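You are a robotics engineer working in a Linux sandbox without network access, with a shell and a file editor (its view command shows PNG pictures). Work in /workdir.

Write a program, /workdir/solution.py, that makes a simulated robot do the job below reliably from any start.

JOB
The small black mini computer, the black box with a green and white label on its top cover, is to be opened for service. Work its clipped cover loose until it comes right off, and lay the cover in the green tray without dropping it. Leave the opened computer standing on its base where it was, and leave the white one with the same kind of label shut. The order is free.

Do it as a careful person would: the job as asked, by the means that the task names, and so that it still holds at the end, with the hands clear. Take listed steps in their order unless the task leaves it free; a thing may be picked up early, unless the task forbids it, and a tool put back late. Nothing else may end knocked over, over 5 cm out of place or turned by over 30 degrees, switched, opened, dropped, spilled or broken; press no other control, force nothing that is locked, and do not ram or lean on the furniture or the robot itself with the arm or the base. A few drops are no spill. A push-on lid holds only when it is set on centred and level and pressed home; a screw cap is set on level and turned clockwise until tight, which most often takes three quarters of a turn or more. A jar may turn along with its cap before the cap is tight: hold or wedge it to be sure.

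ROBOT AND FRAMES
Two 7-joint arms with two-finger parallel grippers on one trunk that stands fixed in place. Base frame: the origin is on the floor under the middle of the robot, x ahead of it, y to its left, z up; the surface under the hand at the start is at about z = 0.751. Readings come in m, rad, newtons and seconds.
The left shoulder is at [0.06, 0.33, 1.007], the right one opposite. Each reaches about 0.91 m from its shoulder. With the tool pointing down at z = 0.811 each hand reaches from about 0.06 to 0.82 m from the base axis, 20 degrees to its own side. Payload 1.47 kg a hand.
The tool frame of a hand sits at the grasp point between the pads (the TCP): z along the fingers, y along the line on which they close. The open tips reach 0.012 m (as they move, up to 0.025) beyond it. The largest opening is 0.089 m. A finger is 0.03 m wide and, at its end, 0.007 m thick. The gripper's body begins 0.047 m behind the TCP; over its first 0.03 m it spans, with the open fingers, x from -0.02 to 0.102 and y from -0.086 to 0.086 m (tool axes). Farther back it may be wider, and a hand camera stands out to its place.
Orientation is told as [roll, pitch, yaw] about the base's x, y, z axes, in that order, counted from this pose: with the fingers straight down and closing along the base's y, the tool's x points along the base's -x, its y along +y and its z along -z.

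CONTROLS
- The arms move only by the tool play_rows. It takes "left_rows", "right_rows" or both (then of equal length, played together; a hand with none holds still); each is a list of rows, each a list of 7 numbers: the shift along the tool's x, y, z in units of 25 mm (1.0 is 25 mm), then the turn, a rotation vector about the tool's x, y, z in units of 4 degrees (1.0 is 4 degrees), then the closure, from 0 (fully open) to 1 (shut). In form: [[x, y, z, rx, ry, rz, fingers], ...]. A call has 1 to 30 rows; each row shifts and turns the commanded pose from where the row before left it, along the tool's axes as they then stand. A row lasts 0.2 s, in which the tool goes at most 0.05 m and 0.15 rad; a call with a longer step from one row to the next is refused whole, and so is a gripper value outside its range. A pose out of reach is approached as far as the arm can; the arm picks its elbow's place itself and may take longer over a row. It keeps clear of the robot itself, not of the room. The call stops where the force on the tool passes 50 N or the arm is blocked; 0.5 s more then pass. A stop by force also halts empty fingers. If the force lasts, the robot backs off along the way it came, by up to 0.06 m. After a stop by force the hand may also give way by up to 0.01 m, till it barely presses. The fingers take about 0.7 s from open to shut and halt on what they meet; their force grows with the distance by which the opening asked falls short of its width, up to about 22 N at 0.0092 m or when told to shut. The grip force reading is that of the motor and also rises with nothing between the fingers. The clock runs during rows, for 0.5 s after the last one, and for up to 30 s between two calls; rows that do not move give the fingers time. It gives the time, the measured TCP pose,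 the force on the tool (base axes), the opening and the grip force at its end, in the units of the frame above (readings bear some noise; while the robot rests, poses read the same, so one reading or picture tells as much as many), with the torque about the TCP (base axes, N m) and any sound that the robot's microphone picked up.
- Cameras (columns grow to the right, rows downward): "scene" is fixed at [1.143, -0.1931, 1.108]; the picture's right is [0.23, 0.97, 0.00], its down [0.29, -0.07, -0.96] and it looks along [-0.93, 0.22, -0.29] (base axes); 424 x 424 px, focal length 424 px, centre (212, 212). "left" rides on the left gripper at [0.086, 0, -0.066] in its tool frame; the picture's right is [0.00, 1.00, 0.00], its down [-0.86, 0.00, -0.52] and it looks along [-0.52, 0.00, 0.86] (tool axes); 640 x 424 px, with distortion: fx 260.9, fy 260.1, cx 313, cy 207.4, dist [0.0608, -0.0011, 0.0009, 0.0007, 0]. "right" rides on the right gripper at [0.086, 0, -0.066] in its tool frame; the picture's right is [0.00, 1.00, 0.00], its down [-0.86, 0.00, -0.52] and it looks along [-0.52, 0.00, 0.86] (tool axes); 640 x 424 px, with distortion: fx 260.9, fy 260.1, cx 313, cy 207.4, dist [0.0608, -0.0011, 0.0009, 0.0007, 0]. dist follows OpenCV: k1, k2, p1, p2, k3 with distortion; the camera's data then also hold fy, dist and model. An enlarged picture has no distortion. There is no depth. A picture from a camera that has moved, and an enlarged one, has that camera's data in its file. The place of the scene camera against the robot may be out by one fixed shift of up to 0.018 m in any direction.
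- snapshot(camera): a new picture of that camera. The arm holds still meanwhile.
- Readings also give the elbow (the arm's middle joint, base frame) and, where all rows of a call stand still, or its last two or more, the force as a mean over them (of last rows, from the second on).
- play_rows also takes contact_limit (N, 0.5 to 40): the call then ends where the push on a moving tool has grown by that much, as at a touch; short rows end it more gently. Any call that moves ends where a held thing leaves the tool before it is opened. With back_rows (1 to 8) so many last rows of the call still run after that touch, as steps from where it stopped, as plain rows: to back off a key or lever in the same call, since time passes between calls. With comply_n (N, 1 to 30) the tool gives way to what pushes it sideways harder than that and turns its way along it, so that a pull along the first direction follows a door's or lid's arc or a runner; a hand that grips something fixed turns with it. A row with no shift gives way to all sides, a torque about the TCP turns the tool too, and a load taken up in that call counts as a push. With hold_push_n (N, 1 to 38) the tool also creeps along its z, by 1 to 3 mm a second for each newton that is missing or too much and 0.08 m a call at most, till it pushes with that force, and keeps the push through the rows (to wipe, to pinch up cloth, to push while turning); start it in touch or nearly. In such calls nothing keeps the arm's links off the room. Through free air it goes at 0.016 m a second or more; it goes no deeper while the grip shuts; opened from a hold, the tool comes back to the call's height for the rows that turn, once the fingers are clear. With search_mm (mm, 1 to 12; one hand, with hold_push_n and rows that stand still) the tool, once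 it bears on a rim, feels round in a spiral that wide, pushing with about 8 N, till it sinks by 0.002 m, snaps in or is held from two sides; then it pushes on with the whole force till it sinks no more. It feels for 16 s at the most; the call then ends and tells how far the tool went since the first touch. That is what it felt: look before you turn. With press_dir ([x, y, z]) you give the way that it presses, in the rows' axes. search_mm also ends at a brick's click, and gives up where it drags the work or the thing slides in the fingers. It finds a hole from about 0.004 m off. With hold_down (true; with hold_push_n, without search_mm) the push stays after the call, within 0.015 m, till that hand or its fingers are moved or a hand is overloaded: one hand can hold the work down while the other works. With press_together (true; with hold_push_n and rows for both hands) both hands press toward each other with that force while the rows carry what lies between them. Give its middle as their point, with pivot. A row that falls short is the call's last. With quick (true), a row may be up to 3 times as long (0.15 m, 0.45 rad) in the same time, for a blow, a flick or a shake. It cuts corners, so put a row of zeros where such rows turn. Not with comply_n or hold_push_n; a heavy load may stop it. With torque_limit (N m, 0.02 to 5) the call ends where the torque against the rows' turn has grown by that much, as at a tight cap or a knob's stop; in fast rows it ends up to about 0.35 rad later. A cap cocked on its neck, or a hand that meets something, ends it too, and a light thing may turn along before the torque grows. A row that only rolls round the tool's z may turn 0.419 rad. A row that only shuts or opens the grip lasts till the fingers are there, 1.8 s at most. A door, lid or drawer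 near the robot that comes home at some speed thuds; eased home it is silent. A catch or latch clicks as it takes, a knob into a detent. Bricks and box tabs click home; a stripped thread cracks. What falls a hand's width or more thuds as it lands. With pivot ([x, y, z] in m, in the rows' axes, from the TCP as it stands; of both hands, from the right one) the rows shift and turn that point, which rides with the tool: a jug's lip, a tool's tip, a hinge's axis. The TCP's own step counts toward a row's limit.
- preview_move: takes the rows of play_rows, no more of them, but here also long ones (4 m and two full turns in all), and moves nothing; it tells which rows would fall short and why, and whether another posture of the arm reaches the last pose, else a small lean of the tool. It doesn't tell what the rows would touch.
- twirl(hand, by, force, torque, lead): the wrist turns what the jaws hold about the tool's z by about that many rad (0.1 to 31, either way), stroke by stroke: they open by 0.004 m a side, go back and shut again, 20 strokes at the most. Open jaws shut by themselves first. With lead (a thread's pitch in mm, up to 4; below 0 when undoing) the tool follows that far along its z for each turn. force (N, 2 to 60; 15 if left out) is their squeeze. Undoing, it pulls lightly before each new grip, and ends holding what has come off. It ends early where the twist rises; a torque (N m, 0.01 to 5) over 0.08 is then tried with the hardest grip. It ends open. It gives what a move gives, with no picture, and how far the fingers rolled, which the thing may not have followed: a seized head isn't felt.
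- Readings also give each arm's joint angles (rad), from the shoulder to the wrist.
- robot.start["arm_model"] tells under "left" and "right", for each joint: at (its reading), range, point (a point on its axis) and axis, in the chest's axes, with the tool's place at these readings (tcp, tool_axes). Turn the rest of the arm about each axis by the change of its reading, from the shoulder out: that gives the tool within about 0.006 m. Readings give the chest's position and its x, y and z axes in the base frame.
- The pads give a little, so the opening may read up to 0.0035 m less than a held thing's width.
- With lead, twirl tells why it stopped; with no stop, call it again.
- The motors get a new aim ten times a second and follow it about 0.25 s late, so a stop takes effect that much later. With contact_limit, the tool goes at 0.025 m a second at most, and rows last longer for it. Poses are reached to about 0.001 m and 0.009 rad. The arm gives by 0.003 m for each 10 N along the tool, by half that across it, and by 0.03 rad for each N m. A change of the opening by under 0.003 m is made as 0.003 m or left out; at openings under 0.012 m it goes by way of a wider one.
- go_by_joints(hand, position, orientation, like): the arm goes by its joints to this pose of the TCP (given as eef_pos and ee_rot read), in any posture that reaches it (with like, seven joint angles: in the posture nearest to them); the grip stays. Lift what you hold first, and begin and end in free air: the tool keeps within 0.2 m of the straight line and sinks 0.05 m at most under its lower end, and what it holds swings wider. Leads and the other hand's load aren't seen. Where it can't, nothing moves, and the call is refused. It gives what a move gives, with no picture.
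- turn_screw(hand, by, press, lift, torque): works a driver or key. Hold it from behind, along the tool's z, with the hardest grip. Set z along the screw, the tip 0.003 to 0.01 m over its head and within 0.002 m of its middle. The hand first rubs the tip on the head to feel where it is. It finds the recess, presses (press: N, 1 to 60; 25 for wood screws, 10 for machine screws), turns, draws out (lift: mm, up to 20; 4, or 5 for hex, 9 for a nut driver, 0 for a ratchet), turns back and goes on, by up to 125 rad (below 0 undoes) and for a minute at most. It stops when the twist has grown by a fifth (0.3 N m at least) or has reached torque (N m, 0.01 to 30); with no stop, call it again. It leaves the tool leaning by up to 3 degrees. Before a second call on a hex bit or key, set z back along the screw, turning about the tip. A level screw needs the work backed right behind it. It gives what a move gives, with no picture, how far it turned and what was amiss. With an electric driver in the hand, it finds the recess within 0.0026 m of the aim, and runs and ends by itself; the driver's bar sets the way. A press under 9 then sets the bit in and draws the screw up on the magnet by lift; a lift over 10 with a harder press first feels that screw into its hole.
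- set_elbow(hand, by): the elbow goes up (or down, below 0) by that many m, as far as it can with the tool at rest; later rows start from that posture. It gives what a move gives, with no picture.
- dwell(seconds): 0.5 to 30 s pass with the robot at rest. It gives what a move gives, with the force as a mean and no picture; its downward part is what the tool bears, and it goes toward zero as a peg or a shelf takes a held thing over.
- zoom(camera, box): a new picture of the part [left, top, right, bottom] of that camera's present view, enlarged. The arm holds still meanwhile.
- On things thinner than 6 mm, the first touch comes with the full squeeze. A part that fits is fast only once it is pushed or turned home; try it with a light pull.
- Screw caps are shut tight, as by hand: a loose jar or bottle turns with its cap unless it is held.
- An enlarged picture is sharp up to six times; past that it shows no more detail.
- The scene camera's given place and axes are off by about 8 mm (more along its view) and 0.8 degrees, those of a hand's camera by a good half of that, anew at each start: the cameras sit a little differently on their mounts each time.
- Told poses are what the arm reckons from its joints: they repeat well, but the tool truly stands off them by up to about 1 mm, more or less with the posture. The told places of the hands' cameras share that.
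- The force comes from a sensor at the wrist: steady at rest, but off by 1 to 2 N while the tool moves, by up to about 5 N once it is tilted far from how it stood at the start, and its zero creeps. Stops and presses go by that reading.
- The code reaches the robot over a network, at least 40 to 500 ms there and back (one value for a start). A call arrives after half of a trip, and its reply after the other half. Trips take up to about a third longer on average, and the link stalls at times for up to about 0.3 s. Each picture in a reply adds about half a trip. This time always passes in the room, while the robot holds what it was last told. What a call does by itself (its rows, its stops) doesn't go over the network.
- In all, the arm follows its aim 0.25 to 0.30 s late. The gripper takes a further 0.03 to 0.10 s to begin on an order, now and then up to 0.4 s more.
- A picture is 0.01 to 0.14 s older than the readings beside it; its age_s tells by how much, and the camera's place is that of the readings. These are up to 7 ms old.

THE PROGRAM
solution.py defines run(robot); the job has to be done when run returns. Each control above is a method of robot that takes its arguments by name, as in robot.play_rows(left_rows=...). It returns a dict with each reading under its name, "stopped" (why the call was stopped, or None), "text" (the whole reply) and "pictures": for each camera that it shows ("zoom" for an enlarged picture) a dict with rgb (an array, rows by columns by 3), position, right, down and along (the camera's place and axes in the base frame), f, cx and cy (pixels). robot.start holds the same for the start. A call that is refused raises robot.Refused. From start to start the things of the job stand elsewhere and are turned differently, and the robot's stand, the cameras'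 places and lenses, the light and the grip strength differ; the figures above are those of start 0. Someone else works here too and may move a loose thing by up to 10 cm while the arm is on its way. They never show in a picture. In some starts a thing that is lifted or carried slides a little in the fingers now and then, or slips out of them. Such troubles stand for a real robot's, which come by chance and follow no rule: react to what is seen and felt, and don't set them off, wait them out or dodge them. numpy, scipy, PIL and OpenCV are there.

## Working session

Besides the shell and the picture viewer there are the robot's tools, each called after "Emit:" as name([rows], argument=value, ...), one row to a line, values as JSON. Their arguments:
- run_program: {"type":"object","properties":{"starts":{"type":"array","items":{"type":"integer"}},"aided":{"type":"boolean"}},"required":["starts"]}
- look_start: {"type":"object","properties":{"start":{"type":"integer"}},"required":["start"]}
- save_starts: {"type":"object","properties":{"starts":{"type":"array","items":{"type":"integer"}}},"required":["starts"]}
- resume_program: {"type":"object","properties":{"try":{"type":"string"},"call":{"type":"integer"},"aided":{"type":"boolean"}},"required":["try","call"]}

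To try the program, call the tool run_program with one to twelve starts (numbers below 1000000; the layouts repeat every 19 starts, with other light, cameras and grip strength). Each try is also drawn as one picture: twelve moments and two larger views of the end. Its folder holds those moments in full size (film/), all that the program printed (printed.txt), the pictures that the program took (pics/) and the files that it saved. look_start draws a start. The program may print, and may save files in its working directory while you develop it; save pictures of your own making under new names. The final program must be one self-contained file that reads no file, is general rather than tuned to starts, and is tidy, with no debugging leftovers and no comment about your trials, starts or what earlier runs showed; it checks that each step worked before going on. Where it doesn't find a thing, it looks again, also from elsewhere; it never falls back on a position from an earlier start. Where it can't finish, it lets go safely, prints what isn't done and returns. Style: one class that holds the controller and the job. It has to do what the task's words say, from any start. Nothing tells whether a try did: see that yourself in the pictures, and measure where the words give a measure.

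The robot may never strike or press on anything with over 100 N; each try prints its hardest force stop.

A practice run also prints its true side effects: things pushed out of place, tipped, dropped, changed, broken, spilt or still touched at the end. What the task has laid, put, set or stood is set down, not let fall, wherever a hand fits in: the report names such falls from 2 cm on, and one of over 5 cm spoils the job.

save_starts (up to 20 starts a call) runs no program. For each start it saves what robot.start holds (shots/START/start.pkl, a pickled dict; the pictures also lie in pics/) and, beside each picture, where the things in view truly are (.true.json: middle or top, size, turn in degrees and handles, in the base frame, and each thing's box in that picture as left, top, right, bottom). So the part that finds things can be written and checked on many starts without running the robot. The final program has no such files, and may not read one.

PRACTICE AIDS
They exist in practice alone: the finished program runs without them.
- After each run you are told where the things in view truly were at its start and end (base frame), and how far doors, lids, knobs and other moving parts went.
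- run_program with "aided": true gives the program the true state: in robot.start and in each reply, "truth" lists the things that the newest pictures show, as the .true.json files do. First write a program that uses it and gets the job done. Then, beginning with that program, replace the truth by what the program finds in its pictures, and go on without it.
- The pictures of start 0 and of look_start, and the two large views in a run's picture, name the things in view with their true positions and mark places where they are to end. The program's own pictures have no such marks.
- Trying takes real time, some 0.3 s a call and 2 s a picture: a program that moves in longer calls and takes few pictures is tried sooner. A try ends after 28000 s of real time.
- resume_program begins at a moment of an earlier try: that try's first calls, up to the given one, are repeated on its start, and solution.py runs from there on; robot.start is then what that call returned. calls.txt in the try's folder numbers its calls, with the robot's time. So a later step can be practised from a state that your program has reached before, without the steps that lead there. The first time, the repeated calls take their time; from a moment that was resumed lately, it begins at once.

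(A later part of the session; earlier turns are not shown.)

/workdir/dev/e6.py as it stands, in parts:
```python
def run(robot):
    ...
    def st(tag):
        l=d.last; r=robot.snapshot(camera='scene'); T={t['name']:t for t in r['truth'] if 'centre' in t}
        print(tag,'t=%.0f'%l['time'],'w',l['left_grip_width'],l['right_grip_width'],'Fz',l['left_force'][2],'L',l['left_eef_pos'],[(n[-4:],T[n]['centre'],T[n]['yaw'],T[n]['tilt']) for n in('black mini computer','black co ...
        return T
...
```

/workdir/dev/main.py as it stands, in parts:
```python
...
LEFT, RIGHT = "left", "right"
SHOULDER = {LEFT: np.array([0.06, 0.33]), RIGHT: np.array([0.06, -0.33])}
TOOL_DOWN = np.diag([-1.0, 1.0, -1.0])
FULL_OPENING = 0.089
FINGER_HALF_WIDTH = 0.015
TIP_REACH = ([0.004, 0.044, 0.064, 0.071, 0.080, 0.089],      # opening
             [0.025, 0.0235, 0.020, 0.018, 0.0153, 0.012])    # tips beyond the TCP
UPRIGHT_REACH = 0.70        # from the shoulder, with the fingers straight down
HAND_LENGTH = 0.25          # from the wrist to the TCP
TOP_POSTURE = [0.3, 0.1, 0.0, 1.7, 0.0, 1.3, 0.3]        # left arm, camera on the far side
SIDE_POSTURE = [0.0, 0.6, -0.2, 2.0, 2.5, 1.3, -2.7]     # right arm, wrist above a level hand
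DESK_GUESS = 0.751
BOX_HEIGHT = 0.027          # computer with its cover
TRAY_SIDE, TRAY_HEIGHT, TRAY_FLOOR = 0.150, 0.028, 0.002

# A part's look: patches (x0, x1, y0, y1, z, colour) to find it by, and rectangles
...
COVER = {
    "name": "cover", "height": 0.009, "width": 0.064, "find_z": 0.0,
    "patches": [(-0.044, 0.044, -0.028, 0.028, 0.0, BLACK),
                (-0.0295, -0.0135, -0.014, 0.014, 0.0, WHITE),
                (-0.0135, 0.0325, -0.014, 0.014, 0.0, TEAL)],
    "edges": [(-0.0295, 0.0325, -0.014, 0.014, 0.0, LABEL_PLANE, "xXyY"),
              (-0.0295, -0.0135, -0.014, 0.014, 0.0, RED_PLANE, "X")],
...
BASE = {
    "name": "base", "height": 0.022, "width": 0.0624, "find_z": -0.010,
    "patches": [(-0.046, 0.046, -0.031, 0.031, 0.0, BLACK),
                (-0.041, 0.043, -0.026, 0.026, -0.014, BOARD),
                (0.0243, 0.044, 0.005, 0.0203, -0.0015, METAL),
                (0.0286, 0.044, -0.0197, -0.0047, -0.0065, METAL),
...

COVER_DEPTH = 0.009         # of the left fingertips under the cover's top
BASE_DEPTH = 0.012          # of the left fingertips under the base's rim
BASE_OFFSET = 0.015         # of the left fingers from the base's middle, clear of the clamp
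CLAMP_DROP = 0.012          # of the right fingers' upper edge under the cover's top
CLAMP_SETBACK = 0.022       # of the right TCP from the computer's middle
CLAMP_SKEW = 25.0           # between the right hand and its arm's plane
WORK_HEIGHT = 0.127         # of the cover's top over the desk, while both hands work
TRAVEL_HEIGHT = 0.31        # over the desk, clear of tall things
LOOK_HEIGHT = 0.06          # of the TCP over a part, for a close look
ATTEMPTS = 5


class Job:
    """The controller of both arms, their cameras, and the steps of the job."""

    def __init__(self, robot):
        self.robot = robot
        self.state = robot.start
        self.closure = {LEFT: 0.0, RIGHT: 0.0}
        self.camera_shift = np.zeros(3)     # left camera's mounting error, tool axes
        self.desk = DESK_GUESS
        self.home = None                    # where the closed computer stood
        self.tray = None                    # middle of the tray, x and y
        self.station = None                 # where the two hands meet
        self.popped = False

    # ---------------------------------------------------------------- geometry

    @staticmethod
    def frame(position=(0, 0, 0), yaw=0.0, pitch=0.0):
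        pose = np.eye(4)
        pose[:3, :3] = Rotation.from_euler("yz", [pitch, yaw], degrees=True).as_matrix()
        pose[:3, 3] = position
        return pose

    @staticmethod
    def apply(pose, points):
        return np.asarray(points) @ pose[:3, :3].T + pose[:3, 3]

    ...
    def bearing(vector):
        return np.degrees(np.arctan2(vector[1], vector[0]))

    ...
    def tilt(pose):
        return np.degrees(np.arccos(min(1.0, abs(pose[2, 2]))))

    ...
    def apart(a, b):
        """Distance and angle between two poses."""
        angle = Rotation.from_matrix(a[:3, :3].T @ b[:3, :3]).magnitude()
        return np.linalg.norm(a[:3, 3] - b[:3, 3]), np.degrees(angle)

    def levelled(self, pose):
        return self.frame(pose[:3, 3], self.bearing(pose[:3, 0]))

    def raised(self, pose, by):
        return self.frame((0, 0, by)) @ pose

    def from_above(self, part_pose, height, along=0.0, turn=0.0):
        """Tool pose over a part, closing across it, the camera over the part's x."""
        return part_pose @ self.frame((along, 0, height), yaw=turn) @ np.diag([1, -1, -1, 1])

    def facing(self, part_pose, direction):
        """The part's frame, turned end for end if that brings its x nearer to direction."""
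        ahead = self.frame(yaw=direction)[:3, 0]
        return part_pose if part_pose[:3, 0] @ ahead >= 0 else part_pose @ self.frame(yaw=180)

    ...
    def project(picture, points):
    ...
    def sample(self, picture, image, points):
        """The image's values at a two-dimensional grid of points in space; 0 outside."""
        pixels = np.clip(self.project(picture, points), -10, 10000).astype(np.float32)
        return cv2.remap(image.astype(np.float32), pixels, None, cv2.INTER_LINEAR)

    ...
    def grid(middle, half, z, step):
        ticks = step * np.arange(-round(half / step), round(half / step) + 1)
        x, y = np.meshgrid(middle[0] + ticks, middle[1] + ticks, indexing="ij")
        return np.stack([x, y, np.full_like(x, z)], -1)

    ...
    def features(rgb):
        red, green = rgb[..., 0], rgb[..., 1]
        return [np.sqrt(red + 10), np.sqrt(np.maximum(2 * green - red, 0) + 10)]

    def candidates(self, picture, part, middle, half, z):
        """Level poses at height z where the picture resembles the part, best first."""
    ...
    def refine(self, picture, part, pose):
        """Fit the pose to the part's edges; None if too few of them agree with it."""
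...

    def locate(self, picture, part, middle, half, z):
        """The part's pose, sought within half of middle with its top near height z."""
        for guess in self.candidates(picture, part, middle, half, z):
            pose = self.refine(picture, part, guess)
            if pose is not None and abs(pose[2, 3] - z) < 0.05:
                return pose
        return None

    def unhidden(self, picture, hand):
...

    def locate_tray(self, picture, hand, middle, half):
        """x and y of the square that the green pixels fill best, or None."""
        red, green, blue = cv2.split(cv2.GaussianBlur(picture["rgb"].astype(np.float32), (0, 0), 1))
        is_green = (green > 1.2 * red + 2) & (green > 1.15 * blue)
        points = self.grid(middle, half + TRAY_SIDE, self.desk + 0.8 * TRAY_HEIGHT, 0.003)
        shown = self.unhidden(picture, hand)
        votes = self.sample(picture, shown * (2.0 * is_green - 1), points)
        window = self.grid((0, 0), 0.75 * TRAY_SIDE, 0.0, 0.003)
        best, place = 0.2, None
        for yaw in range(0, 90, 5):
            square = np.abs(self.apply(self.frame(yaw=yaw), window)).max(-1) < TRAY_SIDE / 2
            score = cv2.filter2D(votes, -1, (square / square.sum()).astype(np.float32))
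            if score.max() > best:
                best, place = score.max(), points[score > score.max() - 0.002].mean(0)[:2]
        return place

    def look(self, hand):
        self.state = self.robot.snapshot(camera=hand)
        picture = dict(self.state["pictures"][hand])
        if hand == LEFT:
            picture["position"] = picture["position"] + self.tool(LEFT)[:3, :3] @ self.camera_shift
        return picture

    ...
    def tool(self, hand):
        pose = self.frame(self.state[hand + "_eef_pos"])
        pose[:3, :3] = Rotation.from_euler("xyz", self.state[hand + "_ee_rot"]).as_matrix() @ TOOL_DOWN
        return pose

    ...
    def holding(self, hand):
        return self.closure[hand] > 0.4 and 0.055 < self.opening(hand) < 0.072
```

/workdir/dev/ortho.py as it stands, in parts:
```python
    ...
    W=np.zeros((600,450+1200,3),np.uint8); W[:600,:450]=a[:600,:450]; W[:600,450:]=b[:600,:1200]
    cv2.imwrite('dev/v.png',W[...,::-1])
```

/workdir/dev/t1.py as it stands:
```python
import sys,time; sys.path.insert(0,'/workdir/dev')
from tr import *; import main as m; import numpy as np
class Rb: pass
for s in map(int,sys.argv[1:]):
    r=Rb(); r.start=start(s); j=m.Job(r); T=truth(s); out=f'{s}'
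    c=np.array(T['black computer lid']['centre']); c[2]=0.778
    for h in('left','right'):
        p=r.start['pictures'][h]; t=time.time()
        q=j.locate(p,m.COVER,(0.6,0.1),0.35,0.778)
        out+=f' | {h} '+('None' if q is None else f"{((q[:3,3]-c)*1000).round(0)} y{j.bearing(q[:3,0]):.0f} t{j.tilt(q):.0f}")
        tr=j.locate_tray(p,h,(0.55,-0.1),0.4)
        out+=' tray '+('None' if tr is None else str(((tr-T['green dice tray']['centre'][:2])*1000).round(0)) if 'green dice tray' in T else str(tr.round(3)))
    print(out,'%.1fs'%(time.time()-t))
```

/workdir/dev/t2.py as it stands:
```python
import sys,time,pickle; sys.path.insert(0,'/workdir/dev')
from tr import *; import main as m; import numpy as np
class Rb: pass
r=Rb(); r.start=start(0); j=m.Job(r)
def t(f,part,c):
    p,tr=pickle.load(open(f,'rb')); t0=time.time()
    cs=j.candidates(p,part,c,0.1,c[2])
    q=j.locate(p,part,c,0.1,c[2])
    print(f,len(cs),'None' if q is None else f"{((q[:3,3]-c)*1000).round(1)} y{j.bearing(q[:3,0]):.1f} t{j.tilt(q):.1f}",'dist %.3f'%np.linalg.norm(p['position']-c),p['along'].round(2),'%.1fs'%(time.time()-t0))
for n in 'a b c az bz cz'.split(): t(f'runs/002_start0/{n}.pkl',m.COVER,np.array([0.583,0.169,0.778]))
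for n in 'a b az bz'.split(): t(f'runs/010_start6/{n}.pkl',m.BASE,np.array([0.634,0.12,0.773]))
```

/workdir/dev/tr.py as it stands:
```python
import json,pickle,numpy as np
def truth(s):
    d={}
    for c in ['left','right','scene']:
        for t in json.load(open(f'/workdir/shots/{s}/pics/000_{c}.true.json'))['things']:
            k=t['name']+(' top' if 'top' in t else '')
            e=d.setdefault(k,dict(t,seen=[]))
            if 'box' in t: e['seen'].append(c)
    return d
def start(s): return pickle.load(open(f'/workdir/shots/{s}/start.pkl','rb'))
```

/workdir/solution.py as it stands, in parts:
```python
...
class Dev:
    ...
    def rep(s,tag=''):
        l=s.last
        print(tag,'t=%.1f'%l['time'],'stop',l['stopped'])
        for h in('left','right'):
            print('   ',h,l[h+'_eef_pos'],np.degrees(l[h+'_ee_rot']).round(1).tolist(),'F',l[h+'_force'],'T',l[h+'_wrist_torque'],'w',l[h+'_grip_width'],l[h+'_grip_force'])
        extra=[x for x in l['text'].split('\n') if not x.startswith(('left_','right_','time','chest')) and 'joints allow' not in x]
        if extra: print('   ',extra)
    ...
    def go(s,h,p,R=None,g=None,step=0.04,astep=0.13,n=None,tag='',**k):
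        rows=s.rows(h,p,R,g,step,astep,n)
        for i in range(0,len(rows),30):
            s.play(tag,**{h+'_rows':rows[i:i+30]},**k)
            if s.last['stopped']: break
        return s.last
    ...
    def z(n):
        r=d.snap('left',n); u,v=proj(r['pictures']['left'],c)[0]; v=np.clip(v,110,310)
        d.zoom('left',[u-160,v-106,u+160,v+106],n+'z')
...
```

```bash
cd /workdir; python3 - <<'E'
s=open('dev/main.py').read()
s=s.replace('''SHOULDER = {LEFT: np.array([0.06, 0.33]), RIGHT: np.array([0.06, -0.33])}
TOOL_DOWN = np.diag([-1.0, 1.0, -1.0])
''','''SHOULDER = {LEFT: np.array([0.06, 0.33, 1.007]), RIGHT: np.array([0.06, -0.33, 1.007])}
TOOL_AT_ZERO = np.diag([-1.0, 1.0, -1.0])                # tool axes at roll, pitch, yaw 0
FINGERS_DOWN = np.diag([1.0, -1.0, -1.0, 1.0])           # camera toward x
FINGERS_LEVEL = np.array([[0, 0, 1, 0], [0, -1, 0, 0], [1, 0, 0, 0], [0, 0, 0, 1]], float)
''')
s=s.replace('''UPRIGHT_REACH = 0.70        # from the shoulder, with the fingers straight down
''','''ARM_LENGTH = 0.695          # from the shoulder to the wrist
''')
s=s.replace('''    "name": "cover", "height": 0.009, "width": 0.064, "find_z": 0.0,
''','''    "name": "cover", "height": 0.009, "width": 0.064, "grip_depth": 0.009, "find_z": 0.0,
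''')
s=s.replace('''    "name": "base", "height": 0.022, "width": 0.0624, "find_z": -0.010,
''','''    "name": "base", "height": 0.022, "width": 0.062, "grip_depth": 0.012, "find_z": -0.010,
''')
s=s.replace('''(-0.0295, -0.0135, -0.014, 0.014,''','''(-0.0285, -0.0132, -0.0135, 0.0135,''')
s=s.replace('''(-0.0135, 0.0325, -0.014, 0.014,''','''(-0.0132, 0.0315, -0.0135, 0.0135,''')
s=s.replace('''(-0.0295, 0.0325, -0.014, 0.014,''','''(-0.0285, 0.0315, -0.0135, 0.0135,''')
a=s.index('COVER_DEPTH ='); b=s.index('class Job')
s=s[:a]+'''CLAMP_DROP = 0.012          # of the right fingers' upper edge under the cover's top
CLAMP_SETBACK = 0.022       # of the right TCP from the computer's middle
CLAMP_SKEW = 25.0           # between the right hand and its arm's plane
STANDBY = 0.11              # how far the right hand draws back from the clamp
WORK_HEIGHT = 0.127         # of the cover's top over the desk, while both hands work
TRAVEL_HEIGHT = 0.31        # over the desk, clear of tall things
LOOK_HEIGHT = 0.06          # of the TCP over a part, for a close look
VANTAGES = [(0.50, 0.20), (0.45, -0.05), (0.62, 0.15), (0.50, 0.45), (0.35, 0.15)]
ATTEMPTS = 8


'''+s[b:]
a=s.index('        self.home = None'); b=s.index('    # ---------------------------------------------------------------- geometry')
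s=s[:a]+'''        self.home = None                    # where the closed computer stood
        self.station = None                 # where the two hands meet
        self.tray = None                    # middle of the tray, x and y
        self.last_seen = {}                 # pose of each part, by name
        self.load = None                    # the part in the left hand
        self.grasp = None                   # its pose in the left tool frame
        self.lifted = False
        self.steps = [("get ready", self.get_ready),
                      ("take the cover off", self.take_cover_off),
                      ("lay the cover in the tray", self.lay_cover),
                      ("set the computer back", self.set_base_back),
                      ("clear the hands", self.clear_hands)]

'''+s[b:]
s=s.replace('''    def from_above(self, part_pose, height, along=0.0, turn=0.0):
        """Tool pose over a part, closing across it, the camera over the part's x."""
        return part_pose @ self.frame((along, 0, height), yaw=turn) @ np.diag([1, -1, -1, 1])
''','''    def within_reach(self, pose):
        """The left tool pose, leant outward about its closing line as far as the arm needs."""
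        for lean in range(35):
            leant = pose @ self.frame(pitch=lean)
            if np.linalg.norm(self.apply(leant, (0, 0, -HAND_LENGTH)) - SHOULDER[LEFT]) < ARM_LENGTH:
                break
        return leant

    def from_above(self, part_pose, height, along=0.0, turn=0.0):
        """Left tool pose over a part, closing across it, the camera over the part's x."""
        return self.within_reach(part_pose @ self.frame((along, 0, height), turn) @ FINGERS_DOWN)

    def from_side(self, back=0.0, swing=0.0):
        """Right tool pose: back from the clamp and swung to the right about the shoulder."""
        pose = self.station @ self.frame((-CLAMP_SETBACK - back, 0, -CLAMP_DROP - FINGER_HALF_WIDTH))
        turn = self.frame(SHOULDER[RIGHT], -swing) @ self.frame(-SHOULDER[RIGHT])
        return turn @ pose @ FINGERS_LEVEL

    def line(self, start, goal, step):
        """Poses from start to goal, a row apart."""
        distance, angle = self.apart(start, goal)
        turn = Rotation.from_matrix(start[:3, :3].T @ goal[:3, :3]).as_rotvec()
        poses = []
        for share in np.linspace(0, 1, int(max(distance / step, angle / 7)) + 2)[1:]:
            poses.append(self.frame(start[:3, 3] + share * (goal[:3, 3] - start[:3, 3])))
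            poses[-1][:3, :3] = start[:3, :3] @ Rotation.from_rotvec(share * turn).as_matrix()
        return poses
''')
s=s.replace('TOOL_DOWN','TOOL_AT_ZERO')
s=s.replace('''    def locate(self, picture, part, middle, half, z):
        """The part's pose, sought within half of middle with its top near height z."""
        for guess in self.candidates(picture, part, middle, half, z):
            pose = self.refine(picture, part, guess)
            if pose is not None and abs(pose[2, 3] - z) < 0.05:
                return pose
        return None
''','''    def locate(self, picture, part, expected, half):
        """The part's pose, sought within half of where it is expected; None if not seen."""
        for guess in self.candidates(picture, part, expected[:2, 3], half, expected[2, 3]) + [expected]:
            pose = self.refine(picture, part, guess)
            if pose is not None and abs(pose[2, 3] - expected[2, 3]) < 0.05:
                self.last_seen[part["name"]] = pose
                return pose
        return None
''')
s+='''
    def rows(self, hand, goals, step):
        rows, now = [], self.tool(hand)
        for goal in goals:
            for pose in self.line(now, goal, step):
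                change = np.linalg.inv(now) @ pose
                turn = Rotation.from_matrix(change[:3, :3]).as_rotvec(degrees=True)
                rows.append(np.r_[change[:3, 3] / 0.025, turn / 4, self.closure[hand]].tolist())
                now = pose
        return rows

    def play(self, hand, rows, **options):
        """Play the rows; tell why they were stopped, or None."""
        for first in range(0, len(rows), 30):
            self.state = self.robot.play_rows(**{hand + "_rows": rows[first:first + 30]}, **options)
            if self.state["stopped"]:
                break
        return self.state["stopped"]

    def confirm(self, hand, goal):
        distance, angle = self.apart(self.tool(hand), goal)
        if self.state["stopped"] or distance > 0.006 or angle > 3:
            raise RuntimeError(f"the {hand} hand did not get there: {self.state['stopped'] or 'out of reach'}")

    def move(self, hand, *goals, step=0.04):
        self.play(hand, self.rows(hand, goals, step))
        self.confirm(hand, goals[-1])

    def feel(self, hand, goal, limit=3.0):
        """Creep toward the goal; True if a touch ended the move."""
        return bool(self.play(hand, self.rows(hand, [goal], 0.003), contact_limit=limit))

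    def jump(self, hand, goal, angles, posture):
        self.state = self.robot.go_by_joints(hand=hand, position=goal[:3, 3].tolist(),
                                             orientation=np.radians(angles).tolist(), like=posture)
        self.confirm(hand, goal)

    def grip(self, hand, opening):
        self.closure[hand] = float(np.clip(1 - opening / FULL_OPENING, 0, 1))
        self.play(hand, [[0] * 6 + [self.closure[hand]]] * 2)

    def at_least(self, pose, height):
        """The pose, raised if need be to that height over the desk."""
        return self.raised(pose, max(0.0, self.desk + height - pose[2, 3]))

    def route(self, goal, height):
        """Poses that take the left hand up, across at that height over the desk, and down."""
        return [self.within_reach(self.at_least(pose, height)) for pose in (self.tool(LEFT), goal)] + [goal]

    def swing_right(self, angle):
        """Draw the right hand back to standby and swing it to that angle beside the station."""
        toward = np.linalg.inv(self.station)[:3, :3] @ self.tool(RIGHT)[:3, 2]
        angles = np.linspace(-self.bearing(toward), angle, int(abs(self.bearing(toward) + angle) / 3) + 2)
        self.move(RIGHT, *[self.from_side(STANDBY, swing) for swing in angles], step=0.03)

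    # ----------------------------------------------------------------- finding

    def survey(self, seek, what):
        """Look down from one vantage after another until seek finds something."""
        for x, y in VANTAGES:
            heading = self.bearing((x, y) - SHOULDER[LEFT][:2])
            goal = self.from_above(self.frame((x, y, self.desk + TRAVEL_HEIGHT), heading, -20), 0.0)
            self.play(LEFT, self.rows(LEFT, self.route(goal, TRAVEL_HEIGHT), 0.04))
            found = seek(self.look(LEFT), (x + 0.05, y))
            if found is not None:
                return found
        raise RuntimeError(f"the {what} is nowhere to be seen")

    def close_look(self, part, guess):
        """Hover over the part, following it if it lies elsewhere; its pose, or None."""
        for _ in range(4):
            over = self.at_least(self.facing(self.levelled(guess), 15), BOX_HEIGHT)
            goal = self.from_above(over, LOOK_HEIGHT)
            far = self.apart(self.tool(LEFT), goal)[0] > 0.12
            self.move(LEFT, *self.route(goal, TRAVEL_HEIGHT if far else 0.0))
            pose = self.locate(self.look(LEFT), part, guess, 0.12)
            if pose is None:
                return None
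            distance, angle = self.apart(self.levelled(pose), self.levelled(guess))
            if distance < 0.015 and angle < 10:
                return pose
            guess = pose
        return None

    def find(self, part, height):
        """Pose of a part on the desk, its top about that high; the left hand ends over it."""
        pose = self.last_seen.get(part["name"])
        if pose is not None:
            pose = self.close_look(part, self.frame((*pose[:2, 3], self.desk + height), self.bearing(pose[:3, 0])))
        if pose is None:
            pose = self.close_look(part, self.survey(
                lambda picture, at: self.locate(picture, part, self.frame((*at, self.desk + height)), 0.3),
                part["name"]))
        if pose is None:
            raise RuntimeError(f"the {part['name']} is not seen from close by")
        return pose

    def calibrate(self, cover):
        """Learn the left camera's mounting error and the desk's height from the closed computer."""
        over = self.facing(self.levelled(cover), 15)
        factors, places = [], []
        for turn in (80, -80, 0):
            self.move(LEFT, self.from_above(over, LOOK_HEIGHT, turn=turn))
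            cover = self.locate(self.look(LEFT), COVER, cover, 0.03)
            if cover is None:
                raise RuntimeError("the cover went out of sight")
            factors.extend(np.c_[np.eye(2), -self.tool(LEFT)[:2, :2]])
            places.extend(cover[:2, 3])
        solution = np.linalg.lstsq(factors, places, rcond=None)[0]
        if np.abs(factors @ solution - places).max() > 0.002:
            raise RuntimeError("the views of the cover disagree")
        self.camera_shift[:2] += solution[2:]

        over[:3, 3] = *solution[:2], cover[2, 3]
        self.grip(LEFT, 0.0)
        self.move(LEFT, self.from_above(over, SHUT_REACH + 0.02))
        touched = self.feel(LEFT, self.from_above(over, SHUT_REACH - 0.02))
        top = self.tool(LEFT)[2, 3] - SHUT_REACH
        self.move(LEFT, self.from_above(over, LOOK_HEIGHT))
        self.grip(LEFT, FULL_OPENING)
        if not touched:
            raise RuntimeError("the cover was not felt where it was seen")
        self.camera_shift[2] += cover[2, 3] - top
        self.desk = top - BOX_HEIGHT

    def find_tray(self):
        """Bring the cover over the middle of the tray."""
        for _ in range(5):
            if self.tray is None:
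                self.tray = self.survey(lambda picture, at: self.locate_tray(picture, LEFT, at, 0.3), "tray")
            heading = self.bearing(self.tray - SHOULDER[LEFT][:2])
            goal = self.from_above(self.frame((*self.tray, self.desk), heading), WORK_HEIGHT + 0.02)
            self.make_way(self.route(goal, WORK_HEIGHT + 0.02))
            aim, self.tray = self.tray, self.locate_tray(self.look(LEFT), LEFT, self.tray, 0.12)
            if self.tray is not None and np.linalg.norm(self.tray - aim) < 0.015:
                return
        raise RuntimeError("the tray is not seen from close by")

    def make_way(self, route):
        """Swing the right arm aside as far as the left one needs, then take the route."""
        to_tray = self.tray - SHOULDER[RIGHT][:2]
        wrist = self.apply(self.from_side(STANDBY), (0, 0, -HAND_LENGTH)) - SHOULDER[RIGHT]
        berth = np.degrees(np.arcsin(min(1.0, 0.22 / np.linalg.norm(to_tray))))
        least = self.bearing(wrist) - self.bearing(to_tray) + berth
        for extra in (0, 8, 16, 24):
            self.swing_right(least + extra)
            preview = self.robot.preview_move(left_rows=self.rows(LEFT, route, 1.0)[:30])
            if "other arm" not in preview["text"]:
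                break
        self.move(LEFT, *route)

    # ---------------------------------------------------------------- handling

    def take(self, part, pose, along=0.0):
        """Grip the part across its sides with the left hand, which hovers over it."""
        self.grip(LEFT, part["width"] + 0.012)
        over = self.facing(pose if self.tilt(pose) > 4 else self.levelled(pose), 15)
        height = GRIP_REACH - part["grip_depth"]
        self.move(LEFT, self.from_above(over, height + 0.022, along))
        if not self.feel(LEFT, self.from_above(over, height, along), 4.0):
            self.grip(LEFT, SQUEEZE)
        if not self.holding(LEFT):
            self.let_go(part)
            raise RuntimeError(f"the fingers missed the {part['name']}")
        self.load, self.grasp = part, np.linalg.inv(self.tool(LEFT)) @ pose
        self.check_grasp()

    def check_grasp(self):
        """Make sure of the left hand's load and measure how it lies, for it may have slid."""
        if not self.holding(LEFT):
            raise RuntimeError(f"the {self.load['name']} has slipped out of the hand")
        pose = self.locate(self.look(LEFT), self.load, self.tool(LEFT) @ self.grasp, 0.03)
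        seen = FINGERS_DOWN @ (self.grasp if pose is None else np.linalg.inv(self.tool(LEFT)) @ pose)
        pitch = np.degrees(np.arctan2(seen[0, 2], seen[2, 2]))
        between_pads = self.frame((seen[0, 3], 0, seen[2, 3]), pitch=pitch)
        self.grasp = FINGERS_DOWN @ between_pads @ self.frame(yaw=180 * (seen[0, 0] < 0))

    def carrying(self, part_pose):
        """Left tool pose that puts the load at this pose, the camera over its x."""
        return part_pose @ np.linalg.inv(self.facing(self.grasp, 0))

    def let_go(self, part):
        self.grip(LEFT, part["width"] + 0.010)
        self.load = None
        self.move(LEFT, self.tool(LEFT) @ self.frame((0, 0, -0.05)))

    def set_down(self, place, clearance):
        """Lower the load until it stands at place, feeling the last stretch, and let go."""
        part = self.load
        for height in (clearance + 0.03, clearance):
            self.check_grasp()
            goal = self.within_reach(self.carrying(place))
            resting = goal @ self.grasp
            sag = HALF_LENGTH * np.sin(np.radians(self.tilt(resting)))
            goal = self.raised(goal, place[2, 3] - resting[2, 3] + sag)
            self.move(LEFT, self.raised(goal, height))
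        touched = self.feel(LEFT, self.raised(goal, -0.012))
        if not self.holding(LEFT):
            raise RuntimeError(f"the {part['name']} has slipped out of the hand")
        if not touched or self.tool(LEFT)[2, 3] > goal[2, 3] + 0.008:
            self.move(LEFT, self.raised(goal, clearance + 0.03))
            raise RuntimeError(f"the {part['name']} did not come down on its place")
        self.last_seen[part["name"]] = place
        self.let_go(part)

    def set_home(self, pose):
        self.home = self.levelled(pose)
        heading = self.bearing(pose[:3, 3] - SHOULDER[RIGHT]) + CLAMP_SKEW
        self.station = self.frame((*pose[:2, 3], self.desk + WORK_HEIGHT), heading)

    def lift(self):
        self.move(LEFT, self.at_least(self.tool(LEFT), WORK_HEIGHT + 0.011), step=0.015)

    def clamp(self):
        """Hold the computer at the station and close the right hand on its base."""
        self.grip(RIGHT, FULL_OPENING)
        self.move(LEFT, *self.route(self.carrying(self.station), 0.0))
        self.swing_right(0)
        self.check_grasp()
        self.move(LEFT, self.carrying(self.station))
        self.move(RIGHT, self.from_side(0.045))
        if self.feel(RIGHT, self.from_side(), 5.0):
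            self.swing_right(0)
            raise RuntimeError("the right hand met something on its way to the base")
        self.grip(RIGHT, SQUEEZE)

    def take_from_clamp(self, part, along):
        """Grip what the right hand holds, once it has brought it to the station."""
        expected = self.raised(self.station, part["height"] - BOX_HEIGHT if part is BASE else 0.0)
        self.move(LEFT, *self.route(self.from_above(expected, LOOK_HEIGHT), WORK_HEIGHT + LOOK_HEIGHT))
        if self.apart(self.tool(RIGHT), self.from_side())[0] > 0.01:
            self.swing_right(0)
            self.move(RIGHT, self.from_side(), step=0.02)
        pose = self.locate(self.look(LEFT), part, expected, 0.04)
        if pose is None:
            raise RuntimeError(f"the {part['name']} is not seen in the right hand")
        clamp = self.apply(np.linalg.inv(self.facing(pose, 15)), self.tool(RIGHT)[:3, 3])
        self.take(part, pose, clamp[0] + CLAMP_SETBACK + along)

    # ------------------------------------------------------------------- steps

    def get_ready(self):
        """Find the computer and bring both arms into their working postures."""
        if self.home is None:
            for hand in (LEFT, RIGHT):
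                picture = self.look(hand)
                self.locate(picture, COVER, self.frame((0.55, 0.1, self.desk + BOX_HEIGHT)), 0.35)
                tray = self.locate_tray(picture, hand, (0.55, 0.0), 0.4)
                self.tray = self.tray if tray is None else tray
            for hand in (LEFT, RIGHT):
                self.move(hand, self.at_least(self.tool(hand), TRAVEL_HEIGHT))
            ready = self.frame((*VANTAGES[0], self.desk + TRAVEL_HEIGHT)) @ FINGERS_DOWN
            self.jump(LEFT, ready, (0, 0, 180), TOP_POSTURE)
        cover = self.find(COVER, BOX_HEIGHT)
        self.set_home(cover)
        self.calibrate(cover)
        self.set_home(cover)
        aside = self.raised(self.from_side(STANDBY, 25), 0.10)
        self.jump(RIGHT, aside, (0, 90, self.bearing(aside[:3, 2]) + 180), SIDE_POSTURE)

    def take_cover_off(self):
        if self.holding(RIGHT):
            if not self.holding(LEFT):
                self.take_from_clamp(COVER, 0.0)
        else:
            if not self.holding(LEFT):
                self.swing_right(25)
                cover = self.find(COVER, BOX_HEIGHT)
                if not self.lifted:
                    self.set_home(cover)
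                self.take(COVER, cover)
                self.lifted = True
            self.lift()
            self.clamp()
        self.move(LEFT, self.raised(self.tool(LEFT), 0.022), step=0.002)
        self.check_grasp()
        self.move(LEFT, self.raised(self.tool(LEFT), 0.02))

    def lay_cover(self):
        if not self.holding(LEFT):
            self.swing_right(35)
            self.take(COVER, self.find(COVER, COVER["height"]))
            self.lift()
        self.find_tray()
        heading = self.bearing(self.tray - SHOULDER[LEFT][:2])
        place = self.frame((*self.tray, self.desk + TRAY_FLOOR + COVER["height"]), heading)
        self.set_down(place, TRAY_HEIGHT + 0.008)
        cover = self.find(COVER, COVER["height"])
        if self.apart(cover, place)[0] > 0.04 or self.tilt(cover) > 8:
            raise RuntimeError("the cover does not lie flat in the tray")

    def set_base_back(self):
        if self.holding(RIGHT):
            if not self.holding(LEFT):
                self.take_from_clamp(BASE, 0.018)
            self.grip(RIGHT, FULL_OPENING)
        elif not self.holding(LEFT):
            self.swing_right(35)
            self.take(BASE, self.find(BASE, BASE["height"]))
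            self.lift()
        self.swing_right(10)
        place = self.raised(self.home, BASE["height"] - BOX_HEIGHT)
        self.set_down(place @ self.frame(yaw=180 * (self.grasp[0, 0] < 0)), 0.022)
        distance, angle = self.apart(self.find(BASE, BASE["height"]), place)
        if distance > 0.015 or angle > 10:
            raise RuntimeError("the computer does not stand where it stood")

    def clear_hands(self):
        self.move(LEFT, self.within_reach(self.at_least(self.tool(LEFT), WORK_HEIGHT + LOOK_HEIGHT)))

    def give_up(self):
        pass

    def run(self):
        for _ in range(ATTEMPTS):
            try:
                while self.steps:
                    self.steps[0][1]()
                    self.steps.pop(0)
                print("Done: the cover lies in the tray and the opened computer stands in its place.")
                return
            except (RuntimeError, self.robot.Refused) as trouble:
                print(f"Trouble with '{self.steps[0][0]}': {trouble}")
        self.give_up()
        print("Not done:", "; ".join(name for name, _ in self.steps))


def run(robot):
    Job(robot).run()
'''
s=s.replace('''TIP_REACH = ([0.004, 0.044, 0.064, 0.071, 0.080, 0.089],      # opening
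             [0.025, 0.0235, 0.020, 0.018, 0.0153, 0.012])    # tips beyond the TCP
''','''SQUEEZE = 0.044             # opening asked for a firm grip on either part
SHUT_REACH = 0.025          # of the fingertips beyond the TCP, when shut
GRIP_REACH = 0.020          # the same, with a part between them
''')
s=s.replace('''BOX_HEIGHT = 0.027          # computer with its cover
''','''BOX_HEIGHT = 0.027          # computer with its cover
HALF_LENGTH = 0.047
''')
open('dev/main.py','w').write(s)
E
cat > dev/mk.sh <<'E'
#!/bin/bash
# dev build: main.py + logging wrapper
cd /workdir; cat dev/main.py dev/wrap.py > solution.py
E
chmod +x dev/mk.sh
cat > dev/wrap.py <<'E'


# ---- dev logging
import functools, pickle, traceback
def _instrument():
    log=open('log.txt','w',buffering=1); depth=[0]; n=[0]
    def fmt(v):
        if isinstance(v,np.ndarray) and v.shape==(4,4):
            return '<%s h%.1f t%.1f>'%(' '.join('%.4f'%x for x in v[:3,3]),Job.bearing(v[:3,0]),Job.tilt(v))
        if isinstance(v,dict): return v.get('name','pic')
        if isinstance(v,list): return 'list%d'%len(v)
        if isinstance(v,(np.ndarray,tuple)): return str(np.round(v,4))
        if isinstance(v,float): return '%.4f'%v
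        if callable(v): return 'fn'
        return str(v)[:160]
    def wrap(name):
        f=getattr(Job,name)
        @functools.wraps(f)
        def g(self,*a,**k):
            leaf=name in('play','locate','locate_tray','look','jump')
            if not leaf: print(' '*depth[0]+'>',name,*map(fmt,a),file=log)
            depth[0]+=1
            try: r=f(self,*a,**k)
            except Exception as e:
                print(' '*depth[0]+'!!',name,repr(e)[:300],file=log); raise
            finally: depth[0]-=1
            s=self.state; pre=' '*depth[0]
            if name in('play','jump'):
                ex=[x[:200] for x in s['text'].split('\n') if not x.startswith(('left_','right_','time','chest')) and 'joints allow' not in x and 'as much as was asked' not in x]
                print(pre+name,a[0],fmt(a[1]),'t=%.0f'%s['time'],fmt(self.tool(a[0])),'w',s['left_grip_width'],s['right_grip_width'],'F',s[a[0]+'_force'],'TOUCH' if s['stopped'] else '',*ex,file=log)
            elif name=='look':
                n[0]+=1; pickle.dump((r,self.tool('left'),self.tool('right'),self.camera_shift.copy()),open('look%02d.pkl'%n[0],'wb'))
                cv2.imwrite('look%02d.png'%n[0],r['rgb'][:,:,::-1]); print(pre+'look',a[0],n[0],file=log)
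            elif leaf: print(pre+name,*map(fmt,a[1:]),'->',fmt(r),file=log)
            elif name=='calibrate': print(pre+'= shift',fmt(self.camera_shift),'desk',fmt(self.desk),file=log)
            elif name=='check_grasp': print(pre+'= grasp',fmt(self.grasp),file=log)
            return r
        setattr(Job,name,g)
    for name in ('play locate locate_tray look jump survey close_look find calibrate find_tray make_way take check_grasp let_go set_down lift clamp take_from_clamp get_ready take_cover_off lay_cover set_base_back clear_hands give_up swing_right').split():
        if hasattr(Job,name): wrap(name)
_run=run
def run(robot):
    _instrument(); _run(robot)
E
sed -i 's/q=j.locate(p,m.COVER,(0.6,0.1),0.35,0.778)/q=j.locate(p,m.COVER,j.frame((0.6,0.1,0.778)),0.35)/' dev/t1.py; sed -i 's/q=j.locate(p,part,c,0.1,c\[2\])/q=j.locate(p,part,j.frame(c),0.1)/' dev/t2.py
python3 dev/t1.py $(seq 0 18); python3 dev/t2.py; dev/mk.sh
```

```text
0 | left [6. 5. 3.] y0 t2 tray None | right [-8. -2. -2.] y1 t1 tray [-8.  4.] 1.6s
1 | left [2. 4. 0.] y1 t2 tray None | right None tray [ 0.478 -0.232] 1.8s
2 | left [-71.   6. -27.] y-91 t3 tray [-1. -1.] | right [-3. -4.  7.] y1 t0 tray [ 5. -7.] 1.6s
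3 | left [-8.  3. 12.] y0 t1 tray [-2. -2.] | right None tray [-2.  6.] 1.8s
4 | left [2. 8. 6.] y0 t1 tray None | right [-6. -0.  0.] y0 t0 tray [-4.  1.] 1.8s
5 | left [-10.   7.   8.] y-1 t1 tray None | right None tray [-10.  -2.] 1.9s
6 | left None tray [-12.  27.] | right [ 4. -0. -2.] y-0 t0 tray [0. 5.] 1.6s
7 | left None tray [2. 6.] | right [ -2. -11.   2.] y-1 t2 tray [ -1. -10.] 1.7s
8 | left [10.  0. -1.] y0 t1 tray None | right [ 2. -5. -1.] y1 t1 tray [-1. -3.] 1.8s
9 | left None tray None | right None tray [-3.  2.] 1.8s
10 | left None tray [-14.  21.] | right None tray [ 8. -5.] 1.8s
11 | left [-3. -1. 10.] y1 t2 tray None | right [ 1.  0. -1.] y-0 t0 tray [1. 0.] 1.7s
12 | left [4. 3. 3.] y0 t1 tray None | right None tray [-1. -3.] 2.0s
13 | left [-9.  3. 10.] y-0 t0 tray None | right None tray [-4.  2.] 1.8s
14 | left [-1.  1. -0.] y-0 t1 tray None | right None tray [5. 8.] 1.7s
15 | left [1. 4. 4.] y1 t1 tray None | right None tray [ 0.412 -0.112] 1.7s
16 | left None tray None | right None tray [6. 1.] 1.7s
17 | left [ 1. -1. -2.] y-0 t2 tray [-2. 14.] | right None tray [-2. -5.] 1.8s
18 | left None tray [13. 19.] | right None tray [-1.  3.] 1.7s
runs/002_start0/a.pkl 4 [5.2 2.4 2. ] y0.2 t0.3 dist 0.172 [ 0.52 -0.   -0.86] 0.5s
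runs/002_start0/b.pkl 4 [3.8 2.2 0.5] y-0.0 t1.1 dist 0.194 [ 0. -0. -1.] 0.5s
runs/002_start0/c.pkl 4 [5.2 2.3 1.6] y0.1 t0.3 dist 0.147 [ 0.51  0.   -0.86] 0.6s
runs/002_start0/az.pkl 4 [5.6 2.4 0.9] y0.1 t0.7 dist 0.172 [ 0.52 -0.   -0.86] 0.6s
runs/002_start0/bz.pkl 4 [ 4.5  2.3 -1.7] y-0.2 t0.2 dist 0.194 [ 0. -0. -1.] 0.6s
runs/002_start0/cz.pkl 4 [5.4 2.2 0.9] y0.1 t0.6 dist 0.147 [ 0.51  0.   -0.86] 0.6s
runs/010_start6/a.pkl 1 [-0.7 -2.5 -0.8] y-0.5 t0.9 dist 0.152 [ 0.  0. -1.] 0.6s
runs/010_start6/b.pkl 1 [-1.2 -2.2 -0.8] y-0.2 t0.7 dist 0.152 [-0.52  0.   -0.86] 0.6s
runs/010_start6/az.pkl 1 [-0.4 -2.3 -1.3] y-0.3 t0.7 dist 0.152 [ 0.  0. -1.] 0.6s
runs/010_start6/bz.pkl 1 [-1.1 -2.3 -1.1] y-0.1 t0.4 dist 0.152 [-0.51  0.01 -0.86] 0.6s
```

```bash
cd /workdir; cat > dev/t3.py <<'E'
import sys,time; sys.path.insert(0,'/workdir/dev')
from tr import *; import main as m; import numpy as np, cv2
class Rb: pass
tiles=[]
def ncc(j,p,part,pose):
    w=j.grid((0,0),0.05,0.0,0.001); x,y=w[...,0],w[...,1]; d=np.zeros(w.shape,np.float32); w=w.copy()
    for x0,x1,y0,y1,z,c in part['patches']:
        k=(x0<=x)&(x<x1)&(y0<=y)&(y<y1); d[k]=c; w[k,2]=z
    mask=d.any(-1); v=j.sample(p,p['rgb'],j.apply(pose,w))
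    a=np.concatenate([f[mask]-f[mask].mean() for f in j.features(v)]); b=np.concatenate([f[mask]-f[mask].mean() for f in j.features(d)])
    return a@b/np.sqrt((a@a)*(b@b)+1e-9),v
for s in range(19):
    r=Rb(); r.start=start(s); j=m.Job(r); T=truth(s)
    c=np.array(T['black computer lid']['centre']); c[2]=0.778
    for h in('left','right'):
        p=r.start['pictures'][h]; out=f'{s} {h} d{np.linalg.norm(p["position"]-c):.2f} px{j.project(p,c).round(0)}'
        for g in j.candidates(p,m.COVER,(0.6,0.1),0.35,0.778):
            q=j.refine(p,m.COVER,g); e=np.linalg.norm(g[:2,3]-c[:2])
            out+=f' | {"*" if e<0.02 else ""}{ncc(j,p,m.COVER,g)[0]:.2f}'+('' if q is None else f' ->{ncc(j,p,m.COVER,q)[0]:.2f}')
        print(out)
        tiles.append(cv2.putText(np.ascontiguousarray(cv2.resize(ncc(j,p,m.COVER,j.frame(c))[1].astype(np.uint8),(150,150))),f'{s}{h[0]}',(2,14),0,0.5,(255,255,0)))
tiles+= [tiles[0]*0]*2
cv2.imwrite('dev/v.png',np.vstack([np.hstack(tiles[i:i+8]) for i in range(0,40,8)])[:,:,::-1])
E
python3 dev/t3.py
```

```text
0 left d0.38 px[227. 213.] | *0.90 ->0.91 | 0.67 | 0.61 | 0.59
0 right d0.46 px[532. 241.] | *0.86 ->0.90 | 0.54 | 0.54 | 0.51
1 left d0.43 px[247. 242.] | *0.91 ->0.92 | 0.40 | 0.60 | 0.58
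1 right d0.44 px[665. 160.] | 0.57 | 0.53 | 0.53 | 0.50
2 left d0.47 px[285. 253.] | *0.88 | 0.59 ->0.65 | 0.30 | 0.30
2 right d0.46 px[502. 270.] | *0.89 ->0.91 | 0.58 | 0.52 | 0.51
3 left d0.50 px[314. 275.] | *0.89 ->0.90 | 0.59 | 0.60 ->0.71 | 0.40
3 right d0.56 px[507. 268.] | *0.90 | 0.60 | 0.60 | 0.53
4 left d0.37 px[253. 232.] | *0.87 ->0.90 | 0.07 | 0.57 | 0.55
4 right d0.47 px[539. 244.] | *0.88 ->0.90 | 0.54 | 0.52 | 0.53
5 left d0.38 px[286. 253.] | *0.90 ->0.91 | 0.30 | 0.59 | 0.55
5 right d0.44 px[657. 199.] | 0.60 | 0.52 | 0.50 | 0.50
6 left d0.46 px[261. 258.] | *0.90 | 0.63 | 0.62 | 0.55
6 right d0.43 px[589. 194.] | *0.91 ->0.91 | 0.56 | 0.52 | 0.49
7 left d0.48 px[286. 286.] | *0.88 | 0.61 | 0.56 | 0.54
7 right d0.53 px[531. 275.] | *0.90 ->0.89 | 0.60 | 0.56 | 0.54
8 left d0.42 px[256. 238.] | *0.90 ->0.91 | 0.55 | 0.55 | 0.56
8 right d0.49 px[531. 263.] | *0.90 ->0.90 | 0.54 | 0.53 | 0.53
9 left d0.45 px[252. 271.] | *0.90 | 0.60 | 0.59 | 0.54
9 right d0.50 px[476. 249.] | *0.87 | 0.61 | 0.51 | 0.53
10 left d0.46 px[285. 261.] | *0.90 | 0.60 | 0.54 | 0.52
10 right d0.50 px[506. 257.] | *0.84 | 0.56 | 0.53 | 0.53
11 left d0.39 px[233. 255.] | *0.87 ->0.91 | 0.29 | 0.55 | 0.55
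11 right d0.49 px[527. 261.] | *0.90 ->0.91 | 0.54 | 0.55 | 0.38
12 left d0.30 px[228. 152.] | *0.86 ->0.89 | 0.58 | 0.53 | 0.54
12 right d0.47 px[646. 191.] | 0.55 | 0.52 | 0.52 | 0.51
13 left d0.40 px[245. 303.] | *0.90 ->0.91 | 0.63 | 0.54 | 0.54
13 right d0.51 px[495. 290.] | 0.63 | *0.59 | 0.54 | 0.54
14 left d0.35 px[237. 260.] | *0.88 ->0.91 | 0.56 | 0.56 | 0.52
14 right d0.46 px[631. 209.] | 0.63 | *0.58 | 0.54 | 0.50
15 left d0.34 px[278. 239.] | *0.91 ->0.92 | 0.37 | 0.54 | 0.54
15 right d0.52 px[478. 247.] | *0.88 | 0.55 | 0.50 | 0.52
16 left d0.69 px[ 55. 329.] | *0.86 | 0.14 | 0.59 | 0.56
16 right d0.62 px[520. 273.] | *0.91 | 0.58 | 0.52 | 0.55
17 left d0.43 px[299. 247.] | *0.90 ->0.90 | 0.62 | 0.57 | 0.56
17 right d0.43 px[609. 173.] | 0.59 | *0.57 | 0.20 | 0.49
18 left d0.46 px[287. 281.] | *0.90 | 0.55 | 0.53 | 0.53
18 right d0.56 px[482. 274.] | *0.90 | 0.60 | 0.53 | 0.53
```

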